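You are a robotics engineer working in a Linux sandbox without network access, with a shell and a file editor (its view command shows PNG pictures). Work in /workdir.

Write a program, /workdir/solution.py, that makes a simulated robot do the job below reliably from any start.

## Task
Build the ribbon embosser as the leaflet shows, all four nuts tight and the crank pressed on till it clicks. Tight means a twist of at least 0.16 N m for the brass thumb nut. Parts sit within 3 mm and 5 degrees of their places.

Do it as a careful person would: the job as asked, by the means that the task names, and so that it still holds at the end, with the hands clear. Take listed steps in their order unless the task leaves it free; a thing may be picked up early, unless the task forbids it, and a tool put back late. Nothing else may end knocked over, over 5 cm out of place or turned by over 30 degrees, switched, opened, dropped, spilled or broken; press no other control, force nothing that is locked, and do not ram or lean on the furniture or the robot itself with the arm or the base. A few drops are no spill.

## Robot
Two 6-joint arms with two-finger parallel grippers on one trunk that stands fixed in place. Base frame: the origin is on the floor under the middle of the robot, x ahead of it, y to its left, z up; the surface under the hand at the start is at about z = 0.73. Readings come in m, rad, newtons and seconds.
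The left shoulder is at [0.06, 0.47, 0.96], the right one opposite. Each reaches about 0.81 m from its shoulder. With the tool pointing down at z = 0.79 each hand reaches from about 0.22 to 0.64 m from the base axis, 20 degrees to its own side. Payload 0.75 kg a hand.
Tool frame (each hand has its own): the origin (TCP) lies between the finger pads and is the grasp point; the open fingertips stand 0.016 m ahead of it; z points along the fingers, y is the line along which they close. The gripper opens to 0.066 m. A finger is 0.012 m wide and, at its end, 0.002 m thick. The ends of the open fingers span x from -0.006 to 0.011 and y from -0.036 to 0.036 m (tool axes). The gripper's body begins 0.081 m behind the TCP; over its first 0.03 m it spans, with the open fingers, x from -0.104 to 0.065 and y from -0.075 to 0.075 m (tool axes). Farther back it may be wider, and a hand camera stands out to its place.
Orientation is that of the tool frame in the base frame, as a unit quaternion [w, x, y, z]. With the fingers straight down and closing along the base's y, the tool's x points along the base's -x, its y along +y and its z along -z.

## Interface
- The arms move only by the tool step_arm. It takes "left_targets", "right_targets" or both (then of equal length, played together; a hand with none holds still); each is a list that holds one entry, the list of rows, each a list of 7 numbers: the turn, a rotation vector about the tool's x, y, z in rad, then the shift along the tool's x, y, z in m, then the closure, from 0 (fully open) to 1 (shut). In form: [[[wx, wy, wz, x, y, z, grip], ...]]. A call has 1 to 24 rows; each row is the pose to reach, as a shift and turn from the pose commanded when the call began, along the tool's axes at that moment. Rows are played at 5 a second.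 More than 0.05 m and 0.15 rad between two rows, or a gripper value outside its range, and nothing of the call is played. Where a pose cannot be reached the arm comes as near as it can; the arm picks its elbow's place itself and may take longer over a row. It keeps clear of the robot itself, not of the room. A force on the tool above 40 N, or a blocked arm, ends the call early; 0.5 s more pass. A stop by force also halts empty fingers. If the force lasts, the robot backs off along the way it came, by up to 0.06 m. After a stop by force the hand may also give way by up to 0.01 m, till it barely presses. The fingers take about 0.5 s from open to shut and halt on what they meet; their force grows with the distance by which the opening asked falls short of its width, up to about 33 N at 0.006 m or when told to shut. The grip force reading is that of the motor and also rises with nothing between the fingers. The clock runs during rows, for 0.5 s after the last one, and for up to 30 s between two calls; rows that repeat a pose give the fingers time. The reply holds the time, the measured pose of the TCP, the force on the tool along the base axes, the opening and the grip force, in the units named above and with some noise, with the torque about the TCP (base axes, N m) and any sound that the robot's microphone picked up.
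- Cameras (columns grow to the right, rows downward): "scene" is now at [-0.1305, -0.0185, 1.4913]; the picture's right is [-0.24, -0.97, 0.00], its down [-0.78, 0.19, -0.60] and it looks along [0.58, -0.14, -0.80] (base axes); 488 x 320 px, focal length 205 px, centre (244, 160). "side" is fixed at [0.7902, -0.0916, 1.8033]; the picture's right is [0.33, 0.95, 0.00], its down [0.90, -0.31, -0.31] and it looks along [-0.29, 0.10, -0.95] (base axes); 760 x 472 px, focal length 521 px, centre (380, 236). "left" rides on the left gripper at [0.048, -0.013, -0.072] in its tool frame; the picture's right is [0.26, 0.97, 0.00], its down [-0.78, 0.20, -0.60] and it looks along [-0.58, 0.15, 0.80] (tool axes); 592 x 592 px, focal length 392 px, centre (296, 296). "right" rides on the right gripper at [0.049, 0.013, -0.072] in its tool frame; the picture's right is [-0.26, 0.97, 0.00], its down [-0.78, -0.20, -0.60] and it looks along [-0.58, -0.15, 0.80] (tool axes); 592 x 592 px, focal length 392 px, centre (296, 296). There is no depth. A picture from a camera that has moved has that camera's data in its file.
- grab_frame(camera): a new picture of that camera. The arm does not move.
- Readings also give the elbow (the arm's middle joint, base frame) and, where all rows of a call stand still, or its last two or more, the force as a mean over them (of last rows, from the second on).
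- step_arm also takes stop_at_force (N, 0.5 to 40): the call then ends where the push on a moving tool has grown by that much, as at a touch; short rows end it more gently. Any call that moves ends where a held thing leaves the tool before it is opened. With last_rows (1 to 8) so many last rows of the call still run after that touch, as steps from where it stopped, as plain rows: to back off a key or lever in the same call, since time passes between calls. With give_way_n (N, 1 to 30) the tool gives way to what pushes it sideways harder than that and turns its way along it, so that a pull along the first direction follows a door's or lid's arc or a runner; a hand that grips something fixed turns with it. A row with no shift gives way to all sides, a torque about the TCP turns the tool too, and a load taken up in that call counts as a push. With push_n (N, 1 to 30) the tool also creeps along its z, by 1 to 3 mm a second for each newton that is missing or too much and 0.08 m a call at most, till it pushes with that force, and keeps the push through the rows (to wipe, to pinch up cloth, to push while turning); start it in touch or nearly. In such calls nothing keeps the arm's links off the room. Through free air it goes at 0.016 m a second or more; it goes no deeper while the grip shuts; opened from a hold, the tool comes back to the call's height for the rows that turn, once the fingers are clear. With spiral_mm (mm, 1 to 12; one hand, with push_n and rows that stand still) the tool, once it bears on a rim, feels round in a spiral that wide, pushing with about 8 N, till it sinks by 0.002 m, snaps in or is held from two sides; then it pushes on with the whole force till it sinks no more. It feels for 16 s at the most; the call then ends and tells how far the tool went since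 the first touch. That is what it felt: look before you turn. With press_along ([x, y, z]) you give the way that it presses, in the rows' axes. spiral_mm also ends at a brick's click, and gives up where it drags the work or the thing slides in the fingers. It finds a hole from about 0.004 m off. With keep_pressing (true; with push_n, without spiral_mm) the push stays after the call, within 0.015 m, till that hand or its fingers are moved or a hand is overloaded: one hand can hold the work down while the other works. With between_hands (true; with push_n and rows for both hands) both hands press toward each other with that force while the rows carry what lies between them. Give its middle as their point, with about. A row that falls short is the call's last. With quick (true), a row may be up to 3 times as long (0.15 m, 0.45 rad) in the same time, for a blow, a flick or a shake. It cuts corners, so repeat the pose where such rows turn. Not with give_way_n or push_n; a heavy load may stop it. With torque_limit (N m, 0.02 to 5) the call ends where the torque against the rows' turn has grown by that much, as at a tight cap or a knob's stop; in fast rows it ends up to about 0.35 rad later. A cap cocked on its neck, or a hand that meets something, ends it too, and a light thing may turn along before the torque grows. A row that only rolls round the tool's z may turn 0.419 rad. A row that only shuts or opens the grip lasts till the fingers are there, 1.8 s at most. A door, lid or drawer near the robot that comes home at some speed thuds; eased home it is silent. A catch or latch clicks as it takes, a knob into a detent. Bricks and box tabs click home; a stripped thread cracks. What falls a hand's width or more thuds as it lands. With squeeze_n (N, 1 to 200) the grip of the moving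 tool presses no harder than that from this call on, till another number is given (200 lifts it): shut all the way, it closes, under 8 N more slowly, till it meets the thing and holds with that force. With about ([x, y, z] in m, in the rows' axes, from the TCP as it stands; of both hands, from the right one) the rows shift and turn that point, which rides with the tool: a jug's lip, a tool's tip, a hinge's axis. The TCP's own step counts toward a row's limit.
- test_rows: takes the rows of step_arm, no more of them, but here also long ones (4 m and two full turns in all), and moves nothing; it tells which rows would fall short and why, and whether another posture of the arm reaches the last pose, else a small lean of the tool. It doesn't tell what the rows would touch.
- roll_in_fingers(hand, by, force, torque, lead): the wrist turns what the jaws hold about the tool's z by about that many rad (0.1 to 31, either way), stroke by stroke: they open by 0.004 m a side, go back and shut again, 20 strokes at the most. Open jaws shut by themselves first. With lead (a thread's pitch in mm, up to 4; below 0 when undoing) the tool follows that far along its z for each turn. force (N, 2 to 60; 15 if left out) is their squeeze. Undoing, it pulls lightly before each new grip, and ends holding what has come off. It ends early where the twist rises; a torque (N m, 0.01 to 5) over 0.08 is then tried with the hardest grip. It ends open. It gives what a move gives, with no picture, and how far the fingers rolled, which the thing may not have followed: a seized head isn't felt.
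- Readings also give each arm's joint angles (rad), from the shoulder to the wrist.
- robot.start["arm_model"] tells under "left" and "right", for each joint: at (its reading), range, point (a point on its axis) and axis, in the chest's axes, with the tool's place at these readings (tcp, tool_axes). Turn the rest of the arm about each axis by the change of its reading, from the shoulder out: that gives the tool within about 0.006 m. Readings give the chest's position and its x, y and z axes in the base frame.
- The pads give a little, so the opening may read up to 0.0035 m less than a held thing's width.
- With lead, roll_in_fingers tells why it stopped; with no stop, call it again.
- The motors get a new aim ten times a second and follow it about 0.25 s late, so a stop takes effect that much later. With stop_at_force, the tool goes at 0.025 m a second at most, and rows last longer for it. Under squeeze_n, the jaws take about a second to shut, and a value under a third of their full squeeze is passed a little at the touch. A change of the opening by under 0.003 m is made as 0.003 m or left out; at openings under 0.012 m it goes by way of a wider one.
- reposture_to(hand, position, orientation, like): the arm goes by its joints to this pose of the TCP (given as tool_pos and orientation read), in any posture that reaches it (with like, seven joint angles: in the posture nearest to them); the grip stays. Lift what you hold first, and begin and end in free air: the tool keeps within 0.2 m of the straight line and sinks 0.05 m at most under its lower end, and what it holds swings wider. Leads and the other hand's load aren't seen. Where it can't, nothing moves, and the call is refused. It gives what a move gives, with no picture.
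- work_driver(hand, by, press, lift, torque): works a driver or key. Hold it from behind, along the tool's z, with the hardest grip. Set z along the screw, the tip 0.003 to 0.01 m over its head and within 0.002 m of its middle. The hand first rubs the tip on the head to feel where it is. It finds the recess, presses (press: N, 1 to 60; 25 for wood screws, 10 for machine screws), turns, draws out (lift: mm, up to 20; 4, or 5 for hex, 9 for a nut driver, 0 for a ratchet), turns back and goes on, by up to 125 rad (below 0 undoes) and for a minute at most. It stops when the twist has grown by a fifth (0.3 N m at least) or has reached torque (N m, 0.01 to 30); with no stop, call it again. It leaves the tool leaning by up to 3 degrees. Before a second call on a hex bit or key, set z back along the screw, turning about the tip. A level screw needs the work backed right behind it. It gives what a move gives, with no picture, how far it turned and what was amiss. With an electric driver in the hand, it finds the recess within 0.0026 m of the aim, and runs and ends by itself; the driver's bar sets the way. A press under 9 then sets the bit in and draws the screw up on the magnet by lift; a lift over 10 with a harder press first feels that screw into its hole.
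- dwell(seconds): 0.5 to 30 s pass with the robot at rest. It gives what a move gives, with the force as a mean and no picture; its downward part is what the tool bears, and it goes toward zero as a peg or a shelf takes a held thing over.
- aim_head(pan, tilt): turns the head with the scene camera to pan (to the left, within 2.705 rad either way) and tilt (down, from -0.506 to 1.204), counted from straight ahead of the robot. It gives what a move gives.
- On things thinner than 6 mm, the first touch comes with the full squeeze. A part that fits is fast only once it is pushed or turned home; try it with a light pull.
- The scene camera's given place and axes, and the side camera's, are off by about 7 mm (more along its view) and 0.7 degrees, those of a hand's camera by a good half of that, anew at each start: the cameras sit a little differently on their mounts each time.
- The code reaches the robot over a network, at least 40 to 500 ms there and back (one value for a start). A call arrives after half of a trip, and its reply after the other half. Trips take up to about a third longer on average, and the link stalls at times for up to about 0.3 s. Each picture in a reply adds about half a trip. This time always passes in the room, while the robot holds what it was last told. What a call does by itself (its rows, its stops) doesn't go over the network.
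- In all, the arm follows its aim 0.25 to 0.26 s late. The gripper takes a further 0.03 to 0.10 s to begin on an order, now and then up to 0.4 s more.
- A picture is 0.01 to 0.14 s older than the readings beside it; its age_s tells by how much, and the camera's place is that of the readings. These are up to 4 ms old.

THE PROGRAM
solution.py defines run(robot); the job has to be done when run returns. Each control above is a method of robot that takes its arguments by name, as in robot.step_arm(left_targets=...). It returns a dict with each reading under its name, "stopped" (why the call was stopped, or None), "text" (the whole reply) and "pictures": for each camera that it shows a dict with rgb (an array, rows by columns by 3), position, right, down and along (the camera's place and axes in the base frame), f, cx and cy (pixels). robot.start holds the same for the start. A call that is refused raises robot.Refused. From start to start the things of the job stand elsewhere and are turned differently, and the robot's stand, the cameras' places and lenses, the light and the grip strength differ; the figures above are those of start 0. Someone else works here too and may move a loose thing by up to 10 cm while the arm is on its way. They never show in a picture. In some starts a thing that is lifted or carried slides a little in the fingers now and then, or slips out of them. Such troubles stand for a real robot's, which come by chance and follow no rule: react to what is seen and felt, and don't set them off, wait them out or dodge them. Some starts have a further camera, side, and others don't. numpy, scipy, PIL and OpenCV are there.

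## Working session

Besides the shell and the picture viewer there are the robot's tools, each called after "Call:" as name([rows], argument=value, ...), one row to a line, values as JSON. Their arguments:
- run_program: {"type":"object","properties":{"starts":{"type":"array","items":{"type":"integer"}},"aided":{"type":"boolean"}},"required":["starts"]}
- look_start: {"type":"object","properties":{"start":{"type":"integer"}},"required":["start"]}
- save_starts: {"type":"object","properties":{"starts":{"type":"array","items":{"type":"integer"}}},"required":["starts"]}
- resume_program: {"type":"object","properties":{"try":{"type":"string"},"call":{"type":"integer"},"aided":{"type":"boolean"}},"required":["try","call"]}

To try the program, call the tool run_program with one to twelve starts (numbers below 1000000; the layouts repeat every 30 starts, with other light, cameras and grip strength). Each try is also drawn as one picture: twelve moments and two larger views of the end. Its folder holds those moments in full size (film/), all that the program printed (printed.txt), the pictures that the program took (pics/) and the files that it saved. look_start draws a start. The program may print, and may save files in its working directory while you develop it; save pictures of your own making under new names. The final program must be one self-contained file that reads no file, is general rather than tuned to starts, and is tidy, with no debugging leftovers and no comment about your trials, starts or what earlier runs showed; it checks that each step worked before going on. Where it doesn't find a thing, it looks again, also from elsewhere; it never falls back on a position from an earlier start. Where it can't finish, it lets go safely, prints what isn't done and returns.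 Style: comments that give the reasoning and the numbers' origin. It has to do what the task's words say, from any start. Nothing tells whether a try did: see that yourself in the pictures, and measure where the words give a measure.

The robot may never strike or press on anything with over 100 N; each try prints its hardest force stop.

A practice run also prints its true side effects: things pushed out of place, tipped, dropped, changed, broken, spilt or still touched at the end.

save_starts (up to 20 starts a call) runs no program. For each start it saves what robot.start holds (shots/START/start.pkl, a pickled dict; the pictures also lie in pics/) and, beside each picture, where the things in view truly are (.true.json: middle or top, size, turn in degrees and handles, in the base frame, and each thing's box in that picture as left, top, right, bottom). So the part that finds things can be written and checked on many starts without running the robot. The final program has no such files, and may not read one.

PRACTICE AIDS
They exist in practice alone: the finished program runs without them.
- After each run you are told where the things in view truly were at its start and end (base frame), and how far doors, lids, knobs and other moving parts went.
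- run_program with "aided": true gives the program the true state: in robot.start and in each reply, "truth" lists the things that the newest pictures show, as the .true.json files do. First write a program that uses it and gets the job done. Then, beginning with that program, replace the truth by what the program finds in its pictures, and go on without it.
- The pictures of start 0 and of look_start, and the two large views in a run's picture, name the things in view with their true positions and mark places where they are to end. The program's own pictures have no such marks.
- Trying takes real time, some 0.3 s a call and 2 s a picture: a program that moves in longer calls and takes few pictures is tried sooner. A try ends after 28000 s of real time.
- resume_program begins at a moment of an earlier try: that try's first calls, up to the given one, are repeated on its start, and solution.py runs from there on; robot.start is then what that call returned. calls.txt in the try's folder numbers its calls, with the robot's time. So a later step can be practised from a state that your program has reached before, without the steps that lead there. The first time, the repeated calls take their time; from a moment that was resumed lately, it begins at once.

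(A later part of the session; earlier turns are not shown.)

```bash
cd /workdir; ls; ls src dev runs; wc -l src/*.py dev/*.py
```

```text
dev
pics
runs
shots
solution.py
src
start0
dev:
b3.pkl
h1.pkl
hand.py
lib0.py
mont.py
shapes.py
util.py

runs:
002_start1
004_start0
005_start24
006_start24
007_start24
008_start24
009_start24
009_start34
009_start64
009_start94

src:
a_base.py
b_solid.py
c_view.py
   68 src/a_base.py
  135 src/b_solid.py
  144 src/c_view.py
   21 dev/hand.py
   66 dev/lib0.py
   12 dev/mont.py
  119 dev/shapes.py
   36 dev/util.py
  601 total
```

```bash
cd /workdir; cat src/a_base.py src/b_solid.py src/c_view.py
```

```text
import itertools

import cv2
import numpy as np
from scipy.spatial import ConvexHull
from scipy.spatial.transform import Rotation

MM = 0.001
DEG = np.pi / 180
X, Y, Z = np.eye(3)


# ---------------------------------------------------------------- poses (4 x 4 matrices)

def pose(position=(0, 0, 0), axes=None):
    T = np.eye(4)
    T[:3, 3] = position
    if axes is not None:
        T[:3, :3] = axes
    return T


def turn(vector, about=(0, 0, 0)):
    """The turn by a rotation vector round a point."""
    R = cv2.Rodrigues(np.asarray(vector, float))[0]
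    return pose(about - R @ about, R)


def inv(T):
    return pose(-T[:3, :3].T @ T[:3, 3], T[:3, :3].T)


def apply(T, points):
    return points @ T[:3, :3].T + T[:3, 3]


def to_twist(T):
    """Rotation vector and shift, in the order that step_arm's rows have them."""
    return np.r_[Rotation.from_matrix(T[:3, :3]).as_rotvec(), T[:3, 3]]


def from_twist(v):
    return pose(v[3:]) @ turn(v[:3])


def between(A, B, share):
    return A @ from_twist(to_twist(inv(A) @ B) * share)


def apart(A, B):
    """Distance and angle between two poses."""
    v = to_twist(inv(A) @ B)
    return np.linalg.norm(v[3:]), np.linalg.norm(v[:3])


def unit(v):
    return v / np.maximum(np.linalg.norm(v, axis=-1, keepdims=True), 1e-12)


def swing(a, b):
    """The rotation vector of the shortest turn that takes direction a to direction b."""
    axis = np.cross(a, b)
    return unit(axis) * np.arctan2(np.linalg.norm(axis), np.dot(a, b))


def nearest_rotation(M):
    u, _, vt = np.linalg.svd(M)
    return u @ vt


# ---------------------------------------------------------------- solids
# A piece is a closed surface: an array of triangles in mm, anticlockwise from outside.

def skin(rings, closed=False):
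    """Triangles between successive rings of points."""
    a = np.asarray(rings, float)
    b = np.roll(a, -1, 0)
    if not closed:
        a, b = a[:-1], b[:-1]
    a2, b2 = np.roll(a, -1, 1), np.roll(b, -1, 1)
    return np.concatenate([np.stack([a, a2, b2], -2), np.stack([a, b2, b], -2)]).reshape(-1, 3, 3)


def loft(rings):
    """A body through a row of convex cross-sections, with flat ends."""
    rings = np.asarray(rings, float)
    ends = [np.broadcast_to(r.mean(0), r.shape) for r in (rings[0], rings[-1])]
    return skin([ends[0], *rings, ends[1]])


def block(half_x, half_y, z0, z1, at=(0, 0), bevel=0.0):
    """An upright box, its top edges bevelled if asked."""
    levels = [(z0, 0), (z1 - bevel, 0), (z1, bevel)] if bevel else [(z0, 0), (z1, 0)]
    return loft([[(at[0] + i * (half_x - b), at[1] + j * (half_y - b), z)
                  for i, j in ((1, 1), (-1, 1), (-1, -1), (1, -1))] for z, b in levels])


def slab(xs, lows, highs, y0, y1):
    """A profile, given by its lower and upper outline over x, drawn out along y."""
    return loft([[(x, y0, lo), (x, y1, lo), (x, y1, hi), (x, y0, hi)]
                 for x, lo, hi in np.broadcast(xs, lows, highs)])


def turned(profile, at=(0, 0), sides=24):
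    """A body turned round z from its (radius, z) outline, taken anticlockwise."""
    a = np.arange(sides) * 2 * np.pi / sides
    grow = 2 / (1 + np.cos(np.pi / sides))      # the polygon straddles the circle
    return skin([np.c_[at[0] + grow * r * np.cos(a), at[1] + grow * r * np.sin(a), np.full(sides, z)]
                 for r, z in profile], closed=profile[0][0] > 0)


def rod(radius, z0, z1, at=(0, 0), sides=24):
    return turned([(0, z0), (radius, z0), (radius, z1), (0, z1)], at, sides)


def along_y(piece):
    return apply(turn(-90 * DEG * X), piece)


def inside(triangles, points):
    """Which points lie within the closed surfaces, by the solid angle that these subtend."""
    total = np.zeros(len(points))
    for k in range(0, len(triangles), 64):
        a, b, c = unit(triangles[None, k:k + 64] - points[:, None, None]).transpose(2, 0, 1, 3)
        total += np.arctan2((a * np.cross(b, c)).sum(-1), 1 + (a * b + b * c + c * a).sum(-1)).sum(1)
    return total > np.pi


class Solid:
    """Pieces as the camera sees them: triangles that hide things, and points along the edges.

    Holes are pieces turned inside out that only lend their edges.
    """

    def __init__(self, pieces, holes=(), spacing=1.0):
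        pieces = [self._proper(p) for p in pieces]
        self.triangles = np.concatenate(pieces) * MM
        samples = []
        for k, piece in enumerate(pieces):
            s = self._edge_samples(piece, spacing)
            for other in pieces[:k] + pieces[k + 1:]:
                s = s[~self._swallowed(s, other)]
            samples.append(s)
        for hole in holes:
            s = self._edge_samples(self._proper(hole), spacing)
            samples.append(s[(s[:, 2] * s[:, 3]).sum(1) < 0.5])
        s = np.concatenate(samples)
        self.points, self.tangents, self.face_a, self.face_b = s[:, 0] * MM, s[:, 1], s[:, 2], s[:, 3]
        self.sharp = (self.face_a * self.face_b).sum(1) < np.cos(35 * DEG)
        self.spacing = spacing * MM
        self.corners = np.unique(self.triangles.reshape(-1, 3).round(6), axis=0)
        self.corners = self.corners[ConvexHull(self.corners).vertices]

    @staticmethod
    def _proper(piece):
        area = np.linalg.norm(np.cross(piece[:, 1] - piece[:, 0], piece[:, 2] - piece[:, 0]), axis=1)
        piece = piece[area > 1e-6]
        return piece if np.linalg.det(piece).sum() > 0 else piece[:, ::-1]

    @staticmethod
    def _edge_samples(piece, spacing):
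        """Rows of (point, tangent, one face's normal, the other's) wherever the surface bends."""
        normals = unit(np.cross(piece[:, 1] - piece[:, 0], piece[:, 2] - piece[:, 0]))
        faces, rows = {}, []
        for corners, normal in zip(piece.round(4).tolist(), normals):
            for a, b in zip(corners, corners[1:] + corners[:1]):
                faces.setdefault(tuple(sorted((tuple(a), tuple(b)))), []).append(normal)
        for (a, b), pair in faces.items():
            if len(pair) == 2 and pair[0] @ pair[1] < 0.999:
                a, way = np.array(a), np.subtract(b, a)
                n = max(1, round(np.linalg.norm(way) / spacing))
                row = np.tile([a, unit(way), *pair], (n, 1, 1))
                row[:, 0] += np.outer((np.arange(n) + 0.5) / n, way)
                rows.append(row)
        return np.concatenate(rows)

    @staticmethod
    def _swallowed(samples, other):
        """Edge points that lie within another piece, or flush with its surface."""
        p, a, b = samples[:, 0], samples[:, 2] * 0.02, samples[:, 3] * 0.02
        near = np.all((p > other.min((0, 1)) - 0.1) & (p < other.max((0, 1)) + 0.1), 1)
        beside_a, beside_b, beyond = (inside(other, q[near]) for q in (p + a - b, p + b - a, p + a + b))
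        near[near] = np.where(beyond, beside_a & beside_b, beside_a != beside_b)
        return near

    def outline(self, eye):
        """Indices of the edge points that make a crease or a silhouette for an eye at that place."""
        ray = unit(eye - self.points)
        a, b = (ray * self.face_a).sum(1), (ray * self.face_b).sum(1)
        return np.flatnonzero((a * b < 0) | (self.sharp & (a > 0) & (b > 0)))


def hidden(points, triangles):
    """Which points are behind a triangle; all in the camera's frame."""
    normals = np.cross(triangles[:, 1] - triangles[:, 0], triangles[:, 2] - triangles[:, 0])
    offset = (normals * triangles[:, 0]).sum(1)
    front = offset < 0
    triangles, normals, offset = triangles[front], normals[front], offset[front]
    points = (points - 0.4 * MM * unit(points)).astype(np.float32)      # a point doesn't hide itself
    covered = points @ normals.T.astype(np.float32) < offset.astype(np.float32)
    for k in range(3):
        covered &= points @ np.cross(triangles[:, k], triangles[:, k - 2]).T.astype(np.float32) <= 0
    return covered.any(1)


# ---------------------------------------------------------------- pictures

def sample(image, uv):
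    uv = np.asarray(uv, np.float32)
    flat = cv2.remap(image, uv.reshape(len(uv), -1, 2), None, cv2.INTER_LINEAR, borderMode=cv2.BORDER_CONSTANT)
    return flat.reshape(uv.shape[:-1] + image.shape[2:])


class View:
    """A picture, its camera's pose, and what is known to block the sight."""

    def __init__(self, picture):
        self.rgb = np.asarray(picture["rgb"], np.float32)
        self.f = float(picture["f"])
        self.centre = np.array([picture["cx"], picture["cy"]]) - 0.5       # in pixel indices
        axes = np.array([picture[k] for k in ("right", "down", "along")], float).T
        self.given = pose(picture["position"], nearest_rotation(axes))
        self.camera = self.given
        self.free = np.ones(self.rgb.shape[:2], np.float32)
        smooth = cv2.GaussianBlur(self.rgb, (0, 0), 0.8)
        self.dx, self.dy = (cv2.Scharr(smooth, -1, i, 1 - i) / 32 for i in (1, 0))
        # Most of a picture is plain, so the lower gradients tell its grain.
        self.grain = max(0.15, np.percentile(np.linalg.norm(self.dx[::3, ::3], axis=2), 40))

    def project(self, points):
        """Pixels of points given in the camera's frame."""
        return points[..., :2] / np.maximum(points[..., 2:], 1e-3) * self.f + self.centre

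    def pixel(self, points):
        return self.project(apply(inv(self.camera), np.asarray(points, float)))

    def on_level(self, uv, z):
        """Where the rays through these pixels meet the level plane at height z."""
        uv = np.asarray(uv, float)
        rays = np.concatenate([(uv - self.centre) / self.f, np.ones(uv.shape[:-1] + (1,))], -1)
        rays = rays @ self.camera[:3, :3].T
        return self.camera[:3, 3] + rays * (z - self.camera[2, 3]) / np.minimum(rays[..., 2:], -1e-3)

    def cover(self, solid, T):
        """The mask of the pixels that a solid covers."""
        triangles = apply(inv(self.camera) @ T, solid.triangles)
        mask = np.zeros(self.free.shape, np.uint8)
        for corners in self.project(triangles[(triangles[..., 2] > 2 * MM).all(1)]):
            cv2.fillConvexPoly(mask, (corners * 8).round().astype(np.int32), 1, shift=3)
        return mask

    def edges(self, solid, T, others=(), pitch=3.0):
        """A solid's visible edge points and their tangents, in its own frame, some pitch pixels apart."""
        M = inv(self.camera) @ T
        index = solid.outline(inv(M)[:3, 3])
        p = apply(M, solid.points[index])
        uv = self.project(p)
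        keep = (p[:, 2] > 10 * MM) & np.all((uv > 4) & (uv < np.array(self.free.shape[::-1]) - 5), 1)
        if not keep.any():
            return np.zeros((0, 3)), np.zeros((0, 3))
        keep &= sample(self.free, uv) > 0.99
        # Thin out evenly: a point is kept with the share of the pitch that it stands for.
        t = solid.tangents[index] @ M[:3, :3].T
        length = np.linalg.norm(self.project(p + t * solid.spacing) - uv, axis=1)
        keep &= np.diff(np.floor(np.cumsum(np.minimum(length / pitch, 1) * keep)), prepend=0) > 0
        index, p = index[keep], p[keep]
        for other, place in ((solid, T), *others):
            keep = ~hidden(p, apply(inv(self.camera) @ place, other.triangles))
            index, p = index[keep], p[keep]
        return solid.points[index], solid.tangents[index]

    def edge_peaks(self, uv, normal, reach):
        """Offsets along the normals at which the picture has edges, and their strengths (0 to 1)."""
        steps = np.arange(-reach - 1, reach + 2)
        tangent = normal @ [[0, 1], [-1, 0]]
        at = (uv[:, None, None] + steps[:, None, None] * normal[:, None, None]
              + np.array([-1.5, 0, 1.5])[:, None] * tangent[:, None, None])
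        dx, dy = sample(self.dx, at).mean(2), sample(self.dy, at).mean(2)
        across, along = (np.linalg.norm(dx * d[:, 0, None, None] + dy * d[:, 1, None, None], axis=2)
                         for d in (normal, tangent))
        before, here, after = across[:, :-2], across[:, 1:-1], across[:, 2:]
        peak = (here >= before) & (here > after) & (sample(self.free, at[:, 1:-1, 1]) > 0.5)
        offset = steps[1:-1] + peak * 0.5 * (after - before) / np.maximum(2 * here - before - after, 1e-6)
        clear = np.maximum(here - 2 * along[:, 1:-1] - self.grain, 0) * peak
        return offset, clear / (clear + 3 * self.grain)


class Match:
    """The edges that a picture offers round the outline of a solid at a guessed pose."""

    def __init__(self, view, solid, T, others, reach, pitch=3.0):
        self.view = view
        self.points, self.tangents = view.edges(solid, T, others, pitch)
        if len(self.points):
            M = inv(view.camera) @ T
            self.uv = view.project(apply(M, self.points))
            ahead = view.project(apply(M, self.points + self.tangents * 0.1 * MM))
            self.normal = unit(ahead - self.uv) @ [[0, -1], [1, 0]]
            self.offsets, self.strengths = view.edge_peaks(self.uv, self.normal, int(np.ceil(reach)))

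    def pull(self, T, blur):
        """Each point's offset to the edges within about blur pixels, the trust in it, and the
        offset's derivative by a twist of the solid."""
        M = inv(self.view.camera) @ T
        p = apply(M, self.points)
        gap = self.offsets - ((self.view.project(p) - self.uv) * self.normal).sum(1)[:, None]
        w = self.strengths * np.exp(-0.5 * (gap / blur) ** 2)
        total = w.sum(1)
        slope = np.c_[self.normal, -(self.normal * p[:, :2]).sum(1) / p[:, 2]] * self.view.f / p[:, 2:]
        slope = slope @ M[:3, :3]
        return ((w * gap).sum(1) / np.maximum(total, 1e-9), total / (total + 0.15),
                np.c_[np.cross(self.points, slope), slope])


def spread(T, shift, angle, axes=np.eye(3)):
    """Information matrix on a twist of T, from standard deviations along the given base axes."""
    B = np.kron(np.eye(2), axes.T @ T[:3, :3])
    return B.T @ np.diag(1 / np.r_[np.broadcast_to(angle, 3), np.broadcast_to(shift, 3)] ** 2) @ B


class Fit:
    """The pose at which a solid's edges lie on those of one or more pictures.

    It is drawn to the guess by the prior. The pictures' edges attract from reach pixels away at
    first, and from ever nearer. score is the share of the outline that ends up on an edge.
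    """

    def __init__(self, views, solid, guess, prior, others=(), reach=8.0, start=None, pitch=3.0):
        T = guess if start is None else start
        self.score, self.count, self.information = 0.0, 0, prior
        blur = reach / 2
        while True:
            matches = [Match(v, solid, T, others, 2.5 * blur + 1, pitch) for v in views]
            matches = [m for m in matches if len(m.points)]
            if not matches:
                break
            for _ in range(5):
                gap, trust, J = (np.concatenate(x) for x in zip(*(m.pull(T, blur) for m in matches)))
                # Neighbouring points share their errors, so each counts as a pixel or more unsure.
                w = trust / max(1.0, blur) ** 2
                self.information = prior + (J.T * w) @ J
                T = T @ from_twist(np.linalg.solve(self.information, J.T @ (w * gap) - prior @ to_twist(inv(guess) @ T)))
            if blur <= 0.8:
                self.score, self.count = float(np.mean(trust * np.exp(-gap ** 2))) / 0.85, len(trust)
                break
            blur = max(0.8, blur / 1.8)
        self.pose = T
```

```bash
cd /workdir; cat dev/util.py dev/shapes.py dev/hand.py dev/lib0.py; cat solution.py | tail -50
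```

```text
import glob,pickle,sys,os,json,time
G={}
def load(upto='z'):
    src=''.join(open(f).read() for f in sorted(glob.glob('/workdir/src/*.py')) if os.path.basename(f)[0]<=upto)
    open('/tmp/sol_dev_%s.py'%upto,'w').write(src)
    exec(compile(src,'/tmp/sol_dev_%s.py'%upto,'exec'),G)
    return {k:v for k,v in G.items() if not k.startswith('__')}
import numpy as np, cv2
np.set_printoptions(precision=2,suppress=True,linewidth=170)
def overlay(view,items,sc=2,crop=None,size=None,gamma=0.7,others=(),flip=False):
    """items: (solid,T); crop 'auto' centres on the first"""
    im=(255*(view.rgb[...,::-1]/255.)**gamma).astype(np.uint8)
    x0=y0=0
    if crop is not None:
        if isinstance(crop,str):
            uv=view.pixel(G['apply'](items[0][1],items[0][0].corners));c=(uv.min(0)+uv.max(0))/2;h=int(min(300,max(uv.max(0)-uv.min(0))*0.65+6))
            c=np.clip(c,0,591);crop=(int(c[0])-h,int(c[1])-h,int(c[0])+h,int(c[1])+h)
        x0,y0,x1,y1=crop
        im=cv2.copyMakeBorder(im,400,400,400,400,cv2.BORDER_CONSTANT)[y0+400:y1+400,x0+400:x1+400]
    if size: sc=size/im.shape[0]
    im=cv2.resize(im,(size,size) if size else None,fx=sc,fy=sc,interpolation=cv2.INTER_CUBIC)
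    cols=[(0,255,255),(255,0,255),(0,255,0),(255,255,0),(0,0,255)]
    for k,(s,T) in enumerate(items):
        p,_=view.edges(s,T,others,pitch=max(1.5,6/sc))
        if len(p):
            for u in view.pixel(G['apply'](T,p)):
                cv2.circle(im,(int(((u[0]-x0+.5)*sc-.5)*8),int(((u[1]-y0+.5)*sc-.5)*8)),6,cols[k%5],-1,cv2.LINE_AA,3)
    return np.ascontiguousarray(im[::-1,::-1]) if flip else im
def label(im,t):
    for k,l in enumerate(str(t).split('\n')): cv2.putText(im,l,(3,14+14*k),0,0.45,(0,0,0),3);cv2.putText(im,l,(3,14+14*k),0,0.45,(255,255,255),1)
    return im
def grid(T,cols,out='/tmp/a.png'):
    T=list(T)
    while len(T)%cols:T.append(T[0]*0)
    cv2.imwrite(out,np.vstack([np.hstack(T[k:k+cols]) for k in range(0,len(T),cols)]))
def shots(run): return pickle.load(open(glob.glob('/workdir/runs/%s*/shots.pkl'%run)[0],'rb'))
from util import *
globals().update(load('c'))
from scipy.spatial import cKDTree
P=dict(bx=62,by=76,bh=10,bb=1.5,px0=9.5,px1=33,py=59,pt=8,ph=107,pb=1.,floor=20,sx=24,sr=3,sh=130,
 kx=45,kox=16,koy=20,kix=11,kiy=16,kh=22,kb=1.,
 mx0=-210,mx1=350,my0=-305,my1=305,
 cx=66,cw=3.5,cl=23,cy=80,ch=8,
 bw=9,bl=33,bt=11,hs=24,hr=3.6,
 fy=11.5,fx=14,fi=8.5,ix=9,gr=5.3,wh=14,wg=14,kh2=34,kg=34,uh=14,ug=0,pr=3,pgh=26,
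 spr=8.5,sph=20,spi=3.4,spc=4.2,nr=12.5,nh=13,ni=3,
 dr=17,dl=32,cr=9,cl2=45,ar=5,al=77,al2=99,
 tx=24,ty=36,t0=40,t1=44,t2=50,ri=32,ox=10,oy=16,
 ur=11,ul=20,at=6,arr=10,arm=45,wr=11,wl=30,br=5)
def bearing(P,h,top,bottom):
    out=[]
    for half,y0,y1 in ((P['fx'],-P['fy'],-P['fi']),(P['ix'],-P['fi'],P['fi']),(P['fx'],P['fi'],P['fy'])):
        r=P['gr'];d=(top-h) if top is not None else -bottom
        a0=np.arcsin(np.clip(d/r,0,0.95));a=np.linspace(np.pi-a0,a0,9)
        xs=np.r_[-half,r*np.cos(a),half];dep=np.r_[0,r*np.sin(a)-r*np.sin(a0),0]
        out.append(slab(xs,dep*(bottom is not None),h-dep*(top is not None),y0,y1))
    return out
def mk(name,P):
    g=P
    if name=='frame':
        L=[block(g['bx'],g['by'],0,g['bh'],bevel=g['bb'])]
        for j in (-1,1):
            L.append(block(g['px0'],g['pt'],g['bh'],g['floor'],(0,j*g['py'])))
            for i in (-1,1):
                L.append(block((g['px1']-g['px0'])/2,g['pt'],g['bh'],g['ph'],(i*(g['px0']+g['px1'])/2,j*g['py']),g['pb']))
                L.append(turned([(0,g['ph']),(g['sr'],g['ph']),(g['sr'],g['sh']-1.5),(g['sr']-1.2,g['sh']),(0,g['sh'])],(i*g['sx'],j*g['py']),12))
            L.append(skin([[(j*g['kx']+a*x,b*y,z) for a,b in ((1,1),(-1,1),(-1,-1),(1,-1))] for x,y,z in ((g['kix'],g['kiy'],g['bh']),(g['kox'],g['koy'],g['bh']),(g['kox'],g['koy'],g['kh']),(g['kix'],g['kiy'],g['kh']))],True))
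        return Solid(L,spacing=1.5)
    if name=='mat':
        return Solid([block((g['mx1']-g['mx0'])/2,(g['my1']-g['my0'])/2,-9,0,((g['mx0']+g['mx1'])/2,(g['my0']+g['my1'])/2))],spacing=3)
    if name=='leaflet':
        a=g['la']*DEG;return Solid([apply(pose([g['lx'],g['ly'],g['lz']])@turn(a*Y),block(1,g['lw'],0,g['lh'],(1,0)))],spacing=3)
    if name=='cleats':
        return Solid([block(g['cw'],g['cl'],0,g['ch'],(i*g['cx'],0)) for i in (-1,1)]+[block(g['cl'],g['cw'],0,g['ch'],(0,i*g['cy'])) for i in (-1,1)])
    if name=='bar': return Solid([block(g['bw'],g['bl'],0,g['bt'])],[rod(g['hr'],0,g['bt'],(0,j*g['hs'])) for j in (-1,1)])
    if name=='white': return Solid(bearing(g,g['wh'],g['wg'],None))
    if name=='black': return Solid(bearing(g,g['kh2'],g['kg'],0))
    if name=='blue': return Solid(bearing(g,g['uh'],None,g['ug'])+[turned([(0,g['uh']),(g['pr'],g['uh']),(g['pr'],g['pgh']-1.2),(g['pr']-1.2,g['pgh']),(0,g['pgh'])],sides=16)])
    if name=='spring':
        c=g['spc']-g['spi'];return Solid([turned([(g['spc'],0),(g['spr'],0),(g['spr'],g['sph']),(g['spc'],g['sph']),(g['spi'],g['sph']-c),(g['spi'],c)])])
    if name=='nut': return Solid([turned([(g['ni'],0),(g['nr'],0),(g['nr'],g['nh']),(g['ni'],g['nh'])])])
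    if name in('plain','brass'):
        e=g['al'] if name=='plain' else g['al2']
        return Solid([along_y(turned([(0,-e),(g['ar'],-e),(g['ar'],-g['cl2']),(g['cr'],-g['cl2']),(g['cr'],-g['dl']),(g['dr'],-g['dl']),(g['dr'],g['dl']),(g['cr'],g['dl']),(g['cr'],g['cl2']),(g['ar'],g['cl2']),(g['ar'],g['al']),(0,g['al'])]))])
    if name=='table':
        return Solid([block(g['ox'],g['oy'],0,g['t0']),block(g['tx'],g['ty'],g['t0'],g['t1'])]+[block(g['tx'],(g['ty']-g['ri'])/2,g['t1'],g['t2'],(0,j*(g['ty']+g['ri'])/2)) for j in (-1,1)])
    if name=='crank':
        a=np.linspace(0,np.pi/2,7);r=g['arr']
        xs=np.r_[-r*np.cos(a),g['arm']+r*np.sin(a)];h=np.r_[r*np.sin(a),r*np.cos(a)]
        return Solid([along_y(turned([(g['br'],0),(g['ur'],0),(g['ur'],g['ul']),(g['br'],g['ul'])])),slab(xs,-h,h,-g['at'],0),
            along_y(turned([(0,-g['wl']),(g['wr']-2.5,-g['wl']),(g['wr'],-g['wl']+2.5),(g['wr'],-g['at']-1),(0,-g['at']-1)]))+[g['arm'],0,0]])
class Bundle:
    def __init__(s,views,objs,P,free,cam_sd=(0.006,0.05),mk=mk):
        s.views=views;s.objs=objs;s.P=P;s.free=free;s.cam_sd=cam_sd;s.mk=mk  # objs: dict(name,T,guess,prior,[only])
        s.P0=dict(P);s.psd=3.
    def solids(s): return {n:s.mk(n,s.P) for n in {o['name'] for o in s.objs}}
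    def run(s,blurs,shape=True):
        free=s.free if shape else []
        nv,no,nf=len(s.views),len(s.objs),len(free);N=6*nv+6*no+nf
        for blur in blurs:
            So=s.solids();D={}
            for n,so in So.items():
                key=lambda q:np.c_[q.points*1e3,np.abs(q.tangents)*5,(q.face_a+q.face_b)*5]
                D[n]=np.zeros((len(so.points),3,nf));D[n+'tree']=cKDTree(np.c_[so.points*1e3,so.tangents])
                used=set()
                class Rec(dict):
                    def __getitem__(q,k): used.add(k);return dict.__getitem__(q,k)
                if nf: s.mk(n,Rec(s.P))
                for k,f in enumerate(free):
                    if f not in used: continue
                    q=s.mk(n,dict(s.P,**{f:s.P[f]+0.01}))
                    dd,i=cKDTree(key(q)).query(key(so));d=q.points[i]-so.points
                    d-=so.tangents*(d*so.tangents).sum(1)[:,None];d/=0.01
                    d[np.linalg.norm(d,axis=1)>0.003]=0
                    D[n][:,:,k]=d
            H=np.zeros((N,N));b=np.zeros(N);s.stat={}
            for i,v in enumerate(s.views):
                for j,o in enumerate(s.objs):
                    if 'only' in o and i not in o['only']: continue
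                    others=[(So[q['name']],q['T']) for q in s.objs if q is not o and q['name']!='mat' and ('only' not in q or i in q['only'])]
                    m=Match(v,So[o['name']],o['T'],others,2.5*blur+1)
                    if len(m.points)<8: continue
                    gap,trust,J=m.pull(o['T'],blur)
                    s.stat[i,j]=(np.mean(trust*np.exp(-gap**2))/0.85,len(gap))
                    A=np.zeros((len(gap),N));jj=o.get('link',j);A[:,6*nv+6*jj:6*nv+6*jj+6]=J
                    M=inv(v.camera)@o['T'];p=apply(M,m.points);sl=J[:,3:]@M[:3,:3].T
                    A[:,6*i:6*i+6]=-np.c_[np.cross(p,sl),sl]
                    if nf:
                        idx=D[o['name']+'tree'].query(np.c_[m.points*1e3,m.tangents])[1]
                        A[:,N-nf:]=np.einsum('ni,nik->nk',J[:,3:],D[o['name']][idx])
                    w=trust/max(1,blur)**2
                    H+=(A.T*w)@A;b+=A.T@(w*gap)
            for i,v in enumerate(s.views):
                k=slice(6*i,6*i+6);I=spread(v.given,*s.cam_sd);H[k,k]+=I;b[k]-=I@to_twist(inv(v.given)@v.camera)
            for j,o in enumerate(s.objs):
                k=slice(6*nv+6*j,6*nv+6*j+6);H[k,k]+=o['prior'];b[k]-=o['prior']@to_twist(inv(o['guess'])@o['T'])
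            for k,f in enumerate(free):
                H[N-nf+k,N-nf+k]+=1/s.psd**2;b[N-nf+k]-=(s.P[f]-s.P0[f])/s.psd**2
            x=np.linalg.solve(H,b);s.sd=dict(zip(free,np.sqrt(np.diag(np.linalg.inv(H)))[N-nf:]))
            for i,v in enumerate(s.views): v.camera=v.camera@from_twist(x[6*i:6*i+6])
            for j,o in enumerate(s.objs): jj=o.get('link',j);o['T']=o['T']@from_twist(x[6*nv+6*jj:6*nv+6*jj+6])
            for k,f in enumerate(free): s.P[f]+=x[N-nf+k]
    def show(s): print(' '.join('%s=%.2f(%.2f)'%(f,s.P[f],s.sd.get(f,0)) for f in s.free))
def darkfingers(v):
    g=cv2.GaussianBlur(v.rgb.max(2),(0,0),1.5);m=(g<0.42*np.median(g[:200])).astype(np.uint8)
    n,l=cv2.connectedComponents(m);keep=set(l[-1])|set(l[300:,0])|set(l[300:,-1]);keep.discard(0)
    v.free=1-cv2.dilate(np.isin(l,list(keep)).astype(np.uint8),np.ones((7,7))).astype(np.float32)
NAMES={'white lower bearing':'white','black middle bearing':'black','blue upper bearing':'blue','red buffer spring':'spring','bridge bar':'bar','feed table':'table','black plain roller':'plain','brass pattern roller':'brass','brass thumb nut':'nut'}
def truth_obj(t):
    n=NAMES[t['name']];c=np.array(t['centre']);yaw=t['yaw']*DEG
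    if n in('white','black','blue','table'): yaw+=np.pi/2
    if n=='plain': T=pose(c)
    elif n=='brass': T=pose(c+[0,0.011,0])
    else: T=pose([c[0],c[1],t['foot_top_z'][0]])@turn(yaw*Z)
    return dict(name=n,T=T,guess=T,prior=spread(T,[0.0004,0.0004,0.0001 if n not in('plain','brass') else 0.0004],[0.001,0.001,0.01]),tilt=t['tilt'])
from shapes import *
MOUNT={'left':from_twist(np.array([-0.54339,-0.41818,1.264,0.04828,-0.01286,-0.07364])),'right':from_twist(np.array([-0.44767,-0.58243,1.75926,0.04822,0.01273,-0.07284]))}
H=dict(zt=19.,xa=4.8,xb=-4.2,xk=17.4,xe=-24,w1=7.,w2=6.,yi=5.,t0=1.5,yk=24.,xc=16.,zc=-46.,rc=10.,zb=-54,bx1=19,bx0=-21,y0=0.,zk=-36.5)
def finger(g):
    zt=g['zt'];yin=lambda z:g['y0']+g['yi']*(zt-z)/(zt+40)
    yout=lambda z:g['t0']+(g['yk']-g['t0'])*min(1,(zt-z)/(zt+40))
    x1=lambda z:g['xa']+(g['xk']-g['xa'])*(zt-z)/(zt+36.5)
    x2=lambda z:g['xb']+(g['xe']-g['xb'])*(zt-z)/(zt+60)
    ring=lambda a,b,z:[(a,yin(z),z),(b,yin(z),z),(b,yout(z),z),(a,yout(z),z)]
    s1=loft([ring(x1(z)-g['w1'],x1(z),z) for z in(-40,zt)])
    s2=loft([ring(x2(z),x2(z)+g['w2'],z) for z in(-62,-40,zt)])
    a=np.linspace(-np.pi/2,np.pi/2,12)*0.98
    bul=loft([ring(g['xc']-1,g['xc']+g['rc']*np.cos(t),g['zc']+g['rc']*np.sin(t)) for t in a])
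    base=loft([ring(g['bx0'],g['bx1'],z) for z in(-75,g['zb'])])
    return [s1,s2,bul,base]
def mkh(name,g):
    w=float(name[1:]);L=[]
    for p in finger(g): L+=[p+[0,w/2,0],(p+[0,w/2,0])*[1,-1,1]]
    if name[0]=='B':
        L+=[block((g['rx1']-g['rx0'])/2,g['ry'],g['rz0'],g['rz1'],((g['rx1']+g['rx0'])/2,0))]
    return Solid(L)
import numpy as np, cv2, pickle, json, time
from scipy.spatial.transform import Rotation as Rot
def q2R(q): return Rot.from_quat([q[1],q[2],q[3],q[0]]).as_matrix()
def R2q(R):
    q=Rot.from_matrix(R).as_quat(); return [float(q[3]),float(q[0]),float(q[1]),float(q[2])]
def rv(v): return Rot.from_rotvec(v).as_matrix()
def Rz(a): return rv([0,0,a])
def Ry(a): return rv([0,a,0])
def Rx(a): return rv([a,0,0])
DOWN=np.diag([-1.,1,-1])
class Arm:
    def __init__(s,robot,name):
        s.r=robot;s.n=name
        s.last=robot.start
        s.p=np.array(robot.start[name+'_tool_pos']);s.R=q2R(robot.start[name+'_orientation']);s.g=0.
    def meas(s): return np.array(s.last[s.n+'_tool_pos']),q2R(s.last[s.n+'_orientation'])
    def go(s,p=None,R=None,g=None,step=0.04,ang=0.13,hold=0,**kw):
        p=s.p if p is None else np.array(p,float);R=s.R if R is None else R;g=s.g if g is None else g
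        w=Rot.from_matrix(s.R.T@R).as_rotvec()
        n=int(max(1,np.ceil(np.linalg.norm(p-s.p)/step),np.ceil(np.linalg.norm(w)/ang)))
        poses=[(s.p+(p-s.p)*k/n,s.R@rv(w*k/n)) for k in range(1,n+1)]+[(p,R)]*hold
        for i in range(0,len(poses),24):
            ch=poses[i:i+24]
            rows=[[*Rot.from_matrix(s.R.T@RR).as_rotvec(),*(s.R.T@(pp-s.p)),g] for pp,RR in ch]
            rows=[[float(x) for x in r] for r in rows]
            s.last=s.r.step_arm(**{s.n+'_targets':[rows]},**kw)
            s.p,s.R=ch[-1];s.g=g
            if s.last['stopped']: print('STOP',s.last['stopped']);break
        return s.last
SH={'left':np.array([0.06,0.47,0.96]),'right':np.array([0.06,-0.47,0.96])}
CAMP={'left':np.array([0.048,-0.013,-0.072]),'right':np.array([0.049,0.013,-0.072])}
def orth(M):
    u,_,vt=np.linalg.svd(M);return u@vt
CAMR={'left':orth(np.array([[0.26,0.97,0],[-0.78,0.2,-0.6],[-0.58,0.15,0.8]]).T),'right':orth(np.array([[-0.26,0.97,0],[-0.78,-0.2,-0.6],[-0.58,-0.15,0.8]]).T)}
def ik(n,p,R):
    w=p-R[:,2]*0.1997-SH[n]
    d=np.linalg.norm(w)
    if d>0.598 or d<0.15: return None
    h=np.arctan2(w[1],w[0]);r=np.hypot(w[0],w[1])
    a,b=0.3058,0.3
    el=np.arccos((d*d-a*a-b*b)/(2*a*b))
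    up=np.arctan2(r,w[2])-np.arctan2(b*np.sin(el),a+b*np.cos(el))
    q1=up-0.196;q3=el+0.196
    F=Rz(h)@Ry(q1+q3)
    M=F.T@R
    q5=np.arccos(np.clip(M[2,2],-1,1));q4=np.arctan2(M[1,2],M[0,2]);q6=np.arctan2(M[2,1],-M[2,0])
    return np.array([h,q1,q3,q4,q5,q6])
def look(n,target,dist,az,el,roll=0):
    """camera looks at target along azimuth az, pitched down by el; picture upside down as in the rest pose"""
    al=np.array([np.cos(az)*np.cos(el),np.sin(az)*np.cos(el),-np.sin(el)])
    ri=np.array([-np.sin(az),np.cos(az),0]);C=np.array([ri,np.cross(al,ri),al]).T@Rz(roll)
    R=C@CAMR[n].T
    return np.array(target)-al*dist-R@CAMP[n],R
def repo(A,p,R):
    try:
        A.last=A.r.reposture_to(hand=A.n,position=[float(x) for x in p],orientation=R2q(R));A.p=np.array(p);A.R=R
    except A.r.Refused as e:
        print('refused',e);return False
    return True
SHOTS=[]
def shot(A,tag=''):
    r=A.r.grab_frame(camera=A.n);c=r['pictures'][A.n]
    SHOTS.append(dict(c,tag=tag,arm=A.n,read={k:v for k,v in A.last.items() if k not in('pictures','text')},truth=r.get('truth'),cmd=(A.p,A.R)))
    return c
def dump():
    pickle.dump(SHOTS,open('shots.pkl','wb'))
    w=p-R[:,2]*0.1997-SH[n]
    d=np.linalg.norm(w)
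    if d>0.598 or d<0.15: return None
    h=np.arctan2(w[1],w[0]);r=np.hypot(w[0],w[1])
    a,b=0.3058,0.3
    el=np.arccos((d*d-a*a-b*b)/(2*a*b))
    up=np.arctan2(r,w[2])-np.arctan2(b*np.sin(el),a+b*np.cos(el))
    q1=up-0.196;q3=el+0.196
    F=Rz(h)@Ry(q1+q3)
    M=F.T@R
    q5=np.arccos(np.clip(M[2,2],-1,1));q4=np.arctan2(M[1,2],M[0,2]);q6=np.arctan2(M[2,1],-M[2,0])
    return np.array([h,q1,q3,q4,q5,q6])
def look(n,target,dist,az,el,roll=0):
    """camera looks at target along azimuth az, pitched down by el; picture upside down as in the rest pose"""
    al=np.array([np.cos(az)*np.cos(el),np.sin(az)*np.cos(el),-np.sin(el)])
    ri=np.array([-np.sin(az),np.cos(az),0]);C=np.array([ri,np.cross(al,ri),al]).T@Rz(roll)
    R=C@CAMR[n].T
    return np.array(target)-al*dist-R@CAMP[n],R
def repo(A,p,R):
    try:
        A.last=A.r.reposture_to(hand=A.n,position=[float(x) for x in p],orientation=R2q(R));A.p=np.array(p);A.R=R
    except A.r.Refused as e:
        print('refused',e);return False
    return True
SHOTS=[]
def shot(A,tag=''):
    r=A.r.grab_frame(camera=A.n);c=r['pictures'][A.n]
    SHOTS.append(dict(c,tag=tag,arm=A.n,read={k:v for k,v in A.last.items() if k not in('pictures','text')},truth=r.get('truth'),cmd=(A.p,A.R)))
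    return c
def dump():
    pickle.dump(SHOTS,open('shots.pkl','wb'))
import os,socket
def run(robot):
    t0=time.time()
    L=Arm(robot,'left');R=Arm(robot,'right')
    L.go([0.25,0.35,1.05],DOWN)
    LOG=[]
    def rec(tag): LOG.append((tag,R.p.copy(),R.R.copy(),{k:v for k,v in R.last.items() if k.startswith('right') or k=='clock'}))
    rng=np.random.default_rng(0)
    for p0,R0 in (([0.36,-0.25,0.88],DOWN),([0.46,-0.2,0.93],Ry(-0.6)@DOWN)):
        p0=np.array(p0)
        R.go(p0,R0);rec('go')
        for k in range(3): R.last=robot.dwell(seconds=1.0);rec('dwell')
        for k in range(12): R.go(p0+[0,0,0.001*(k+1)],R0);rec('up')
        for k in range(12): R.go(p0+[0,0,0.012-0.002*(k+1)],R0);rec('down')
        for k in range(20):
            s=(0.015,0.005)[k%2]
            R.go(p0+rng.normal(0,s,3),rv(rng.normal(0,s*3,3))@R0,step=0.015);rec('rand')
    pickle.dump(LOG,open('log.pkl','wb'))
    print(socket.gethostname(),os.cpu_count(),os.getcwd(),os.path.exists('/workdir/NOTES.md'),t0%10000,time.time()-t0)
```

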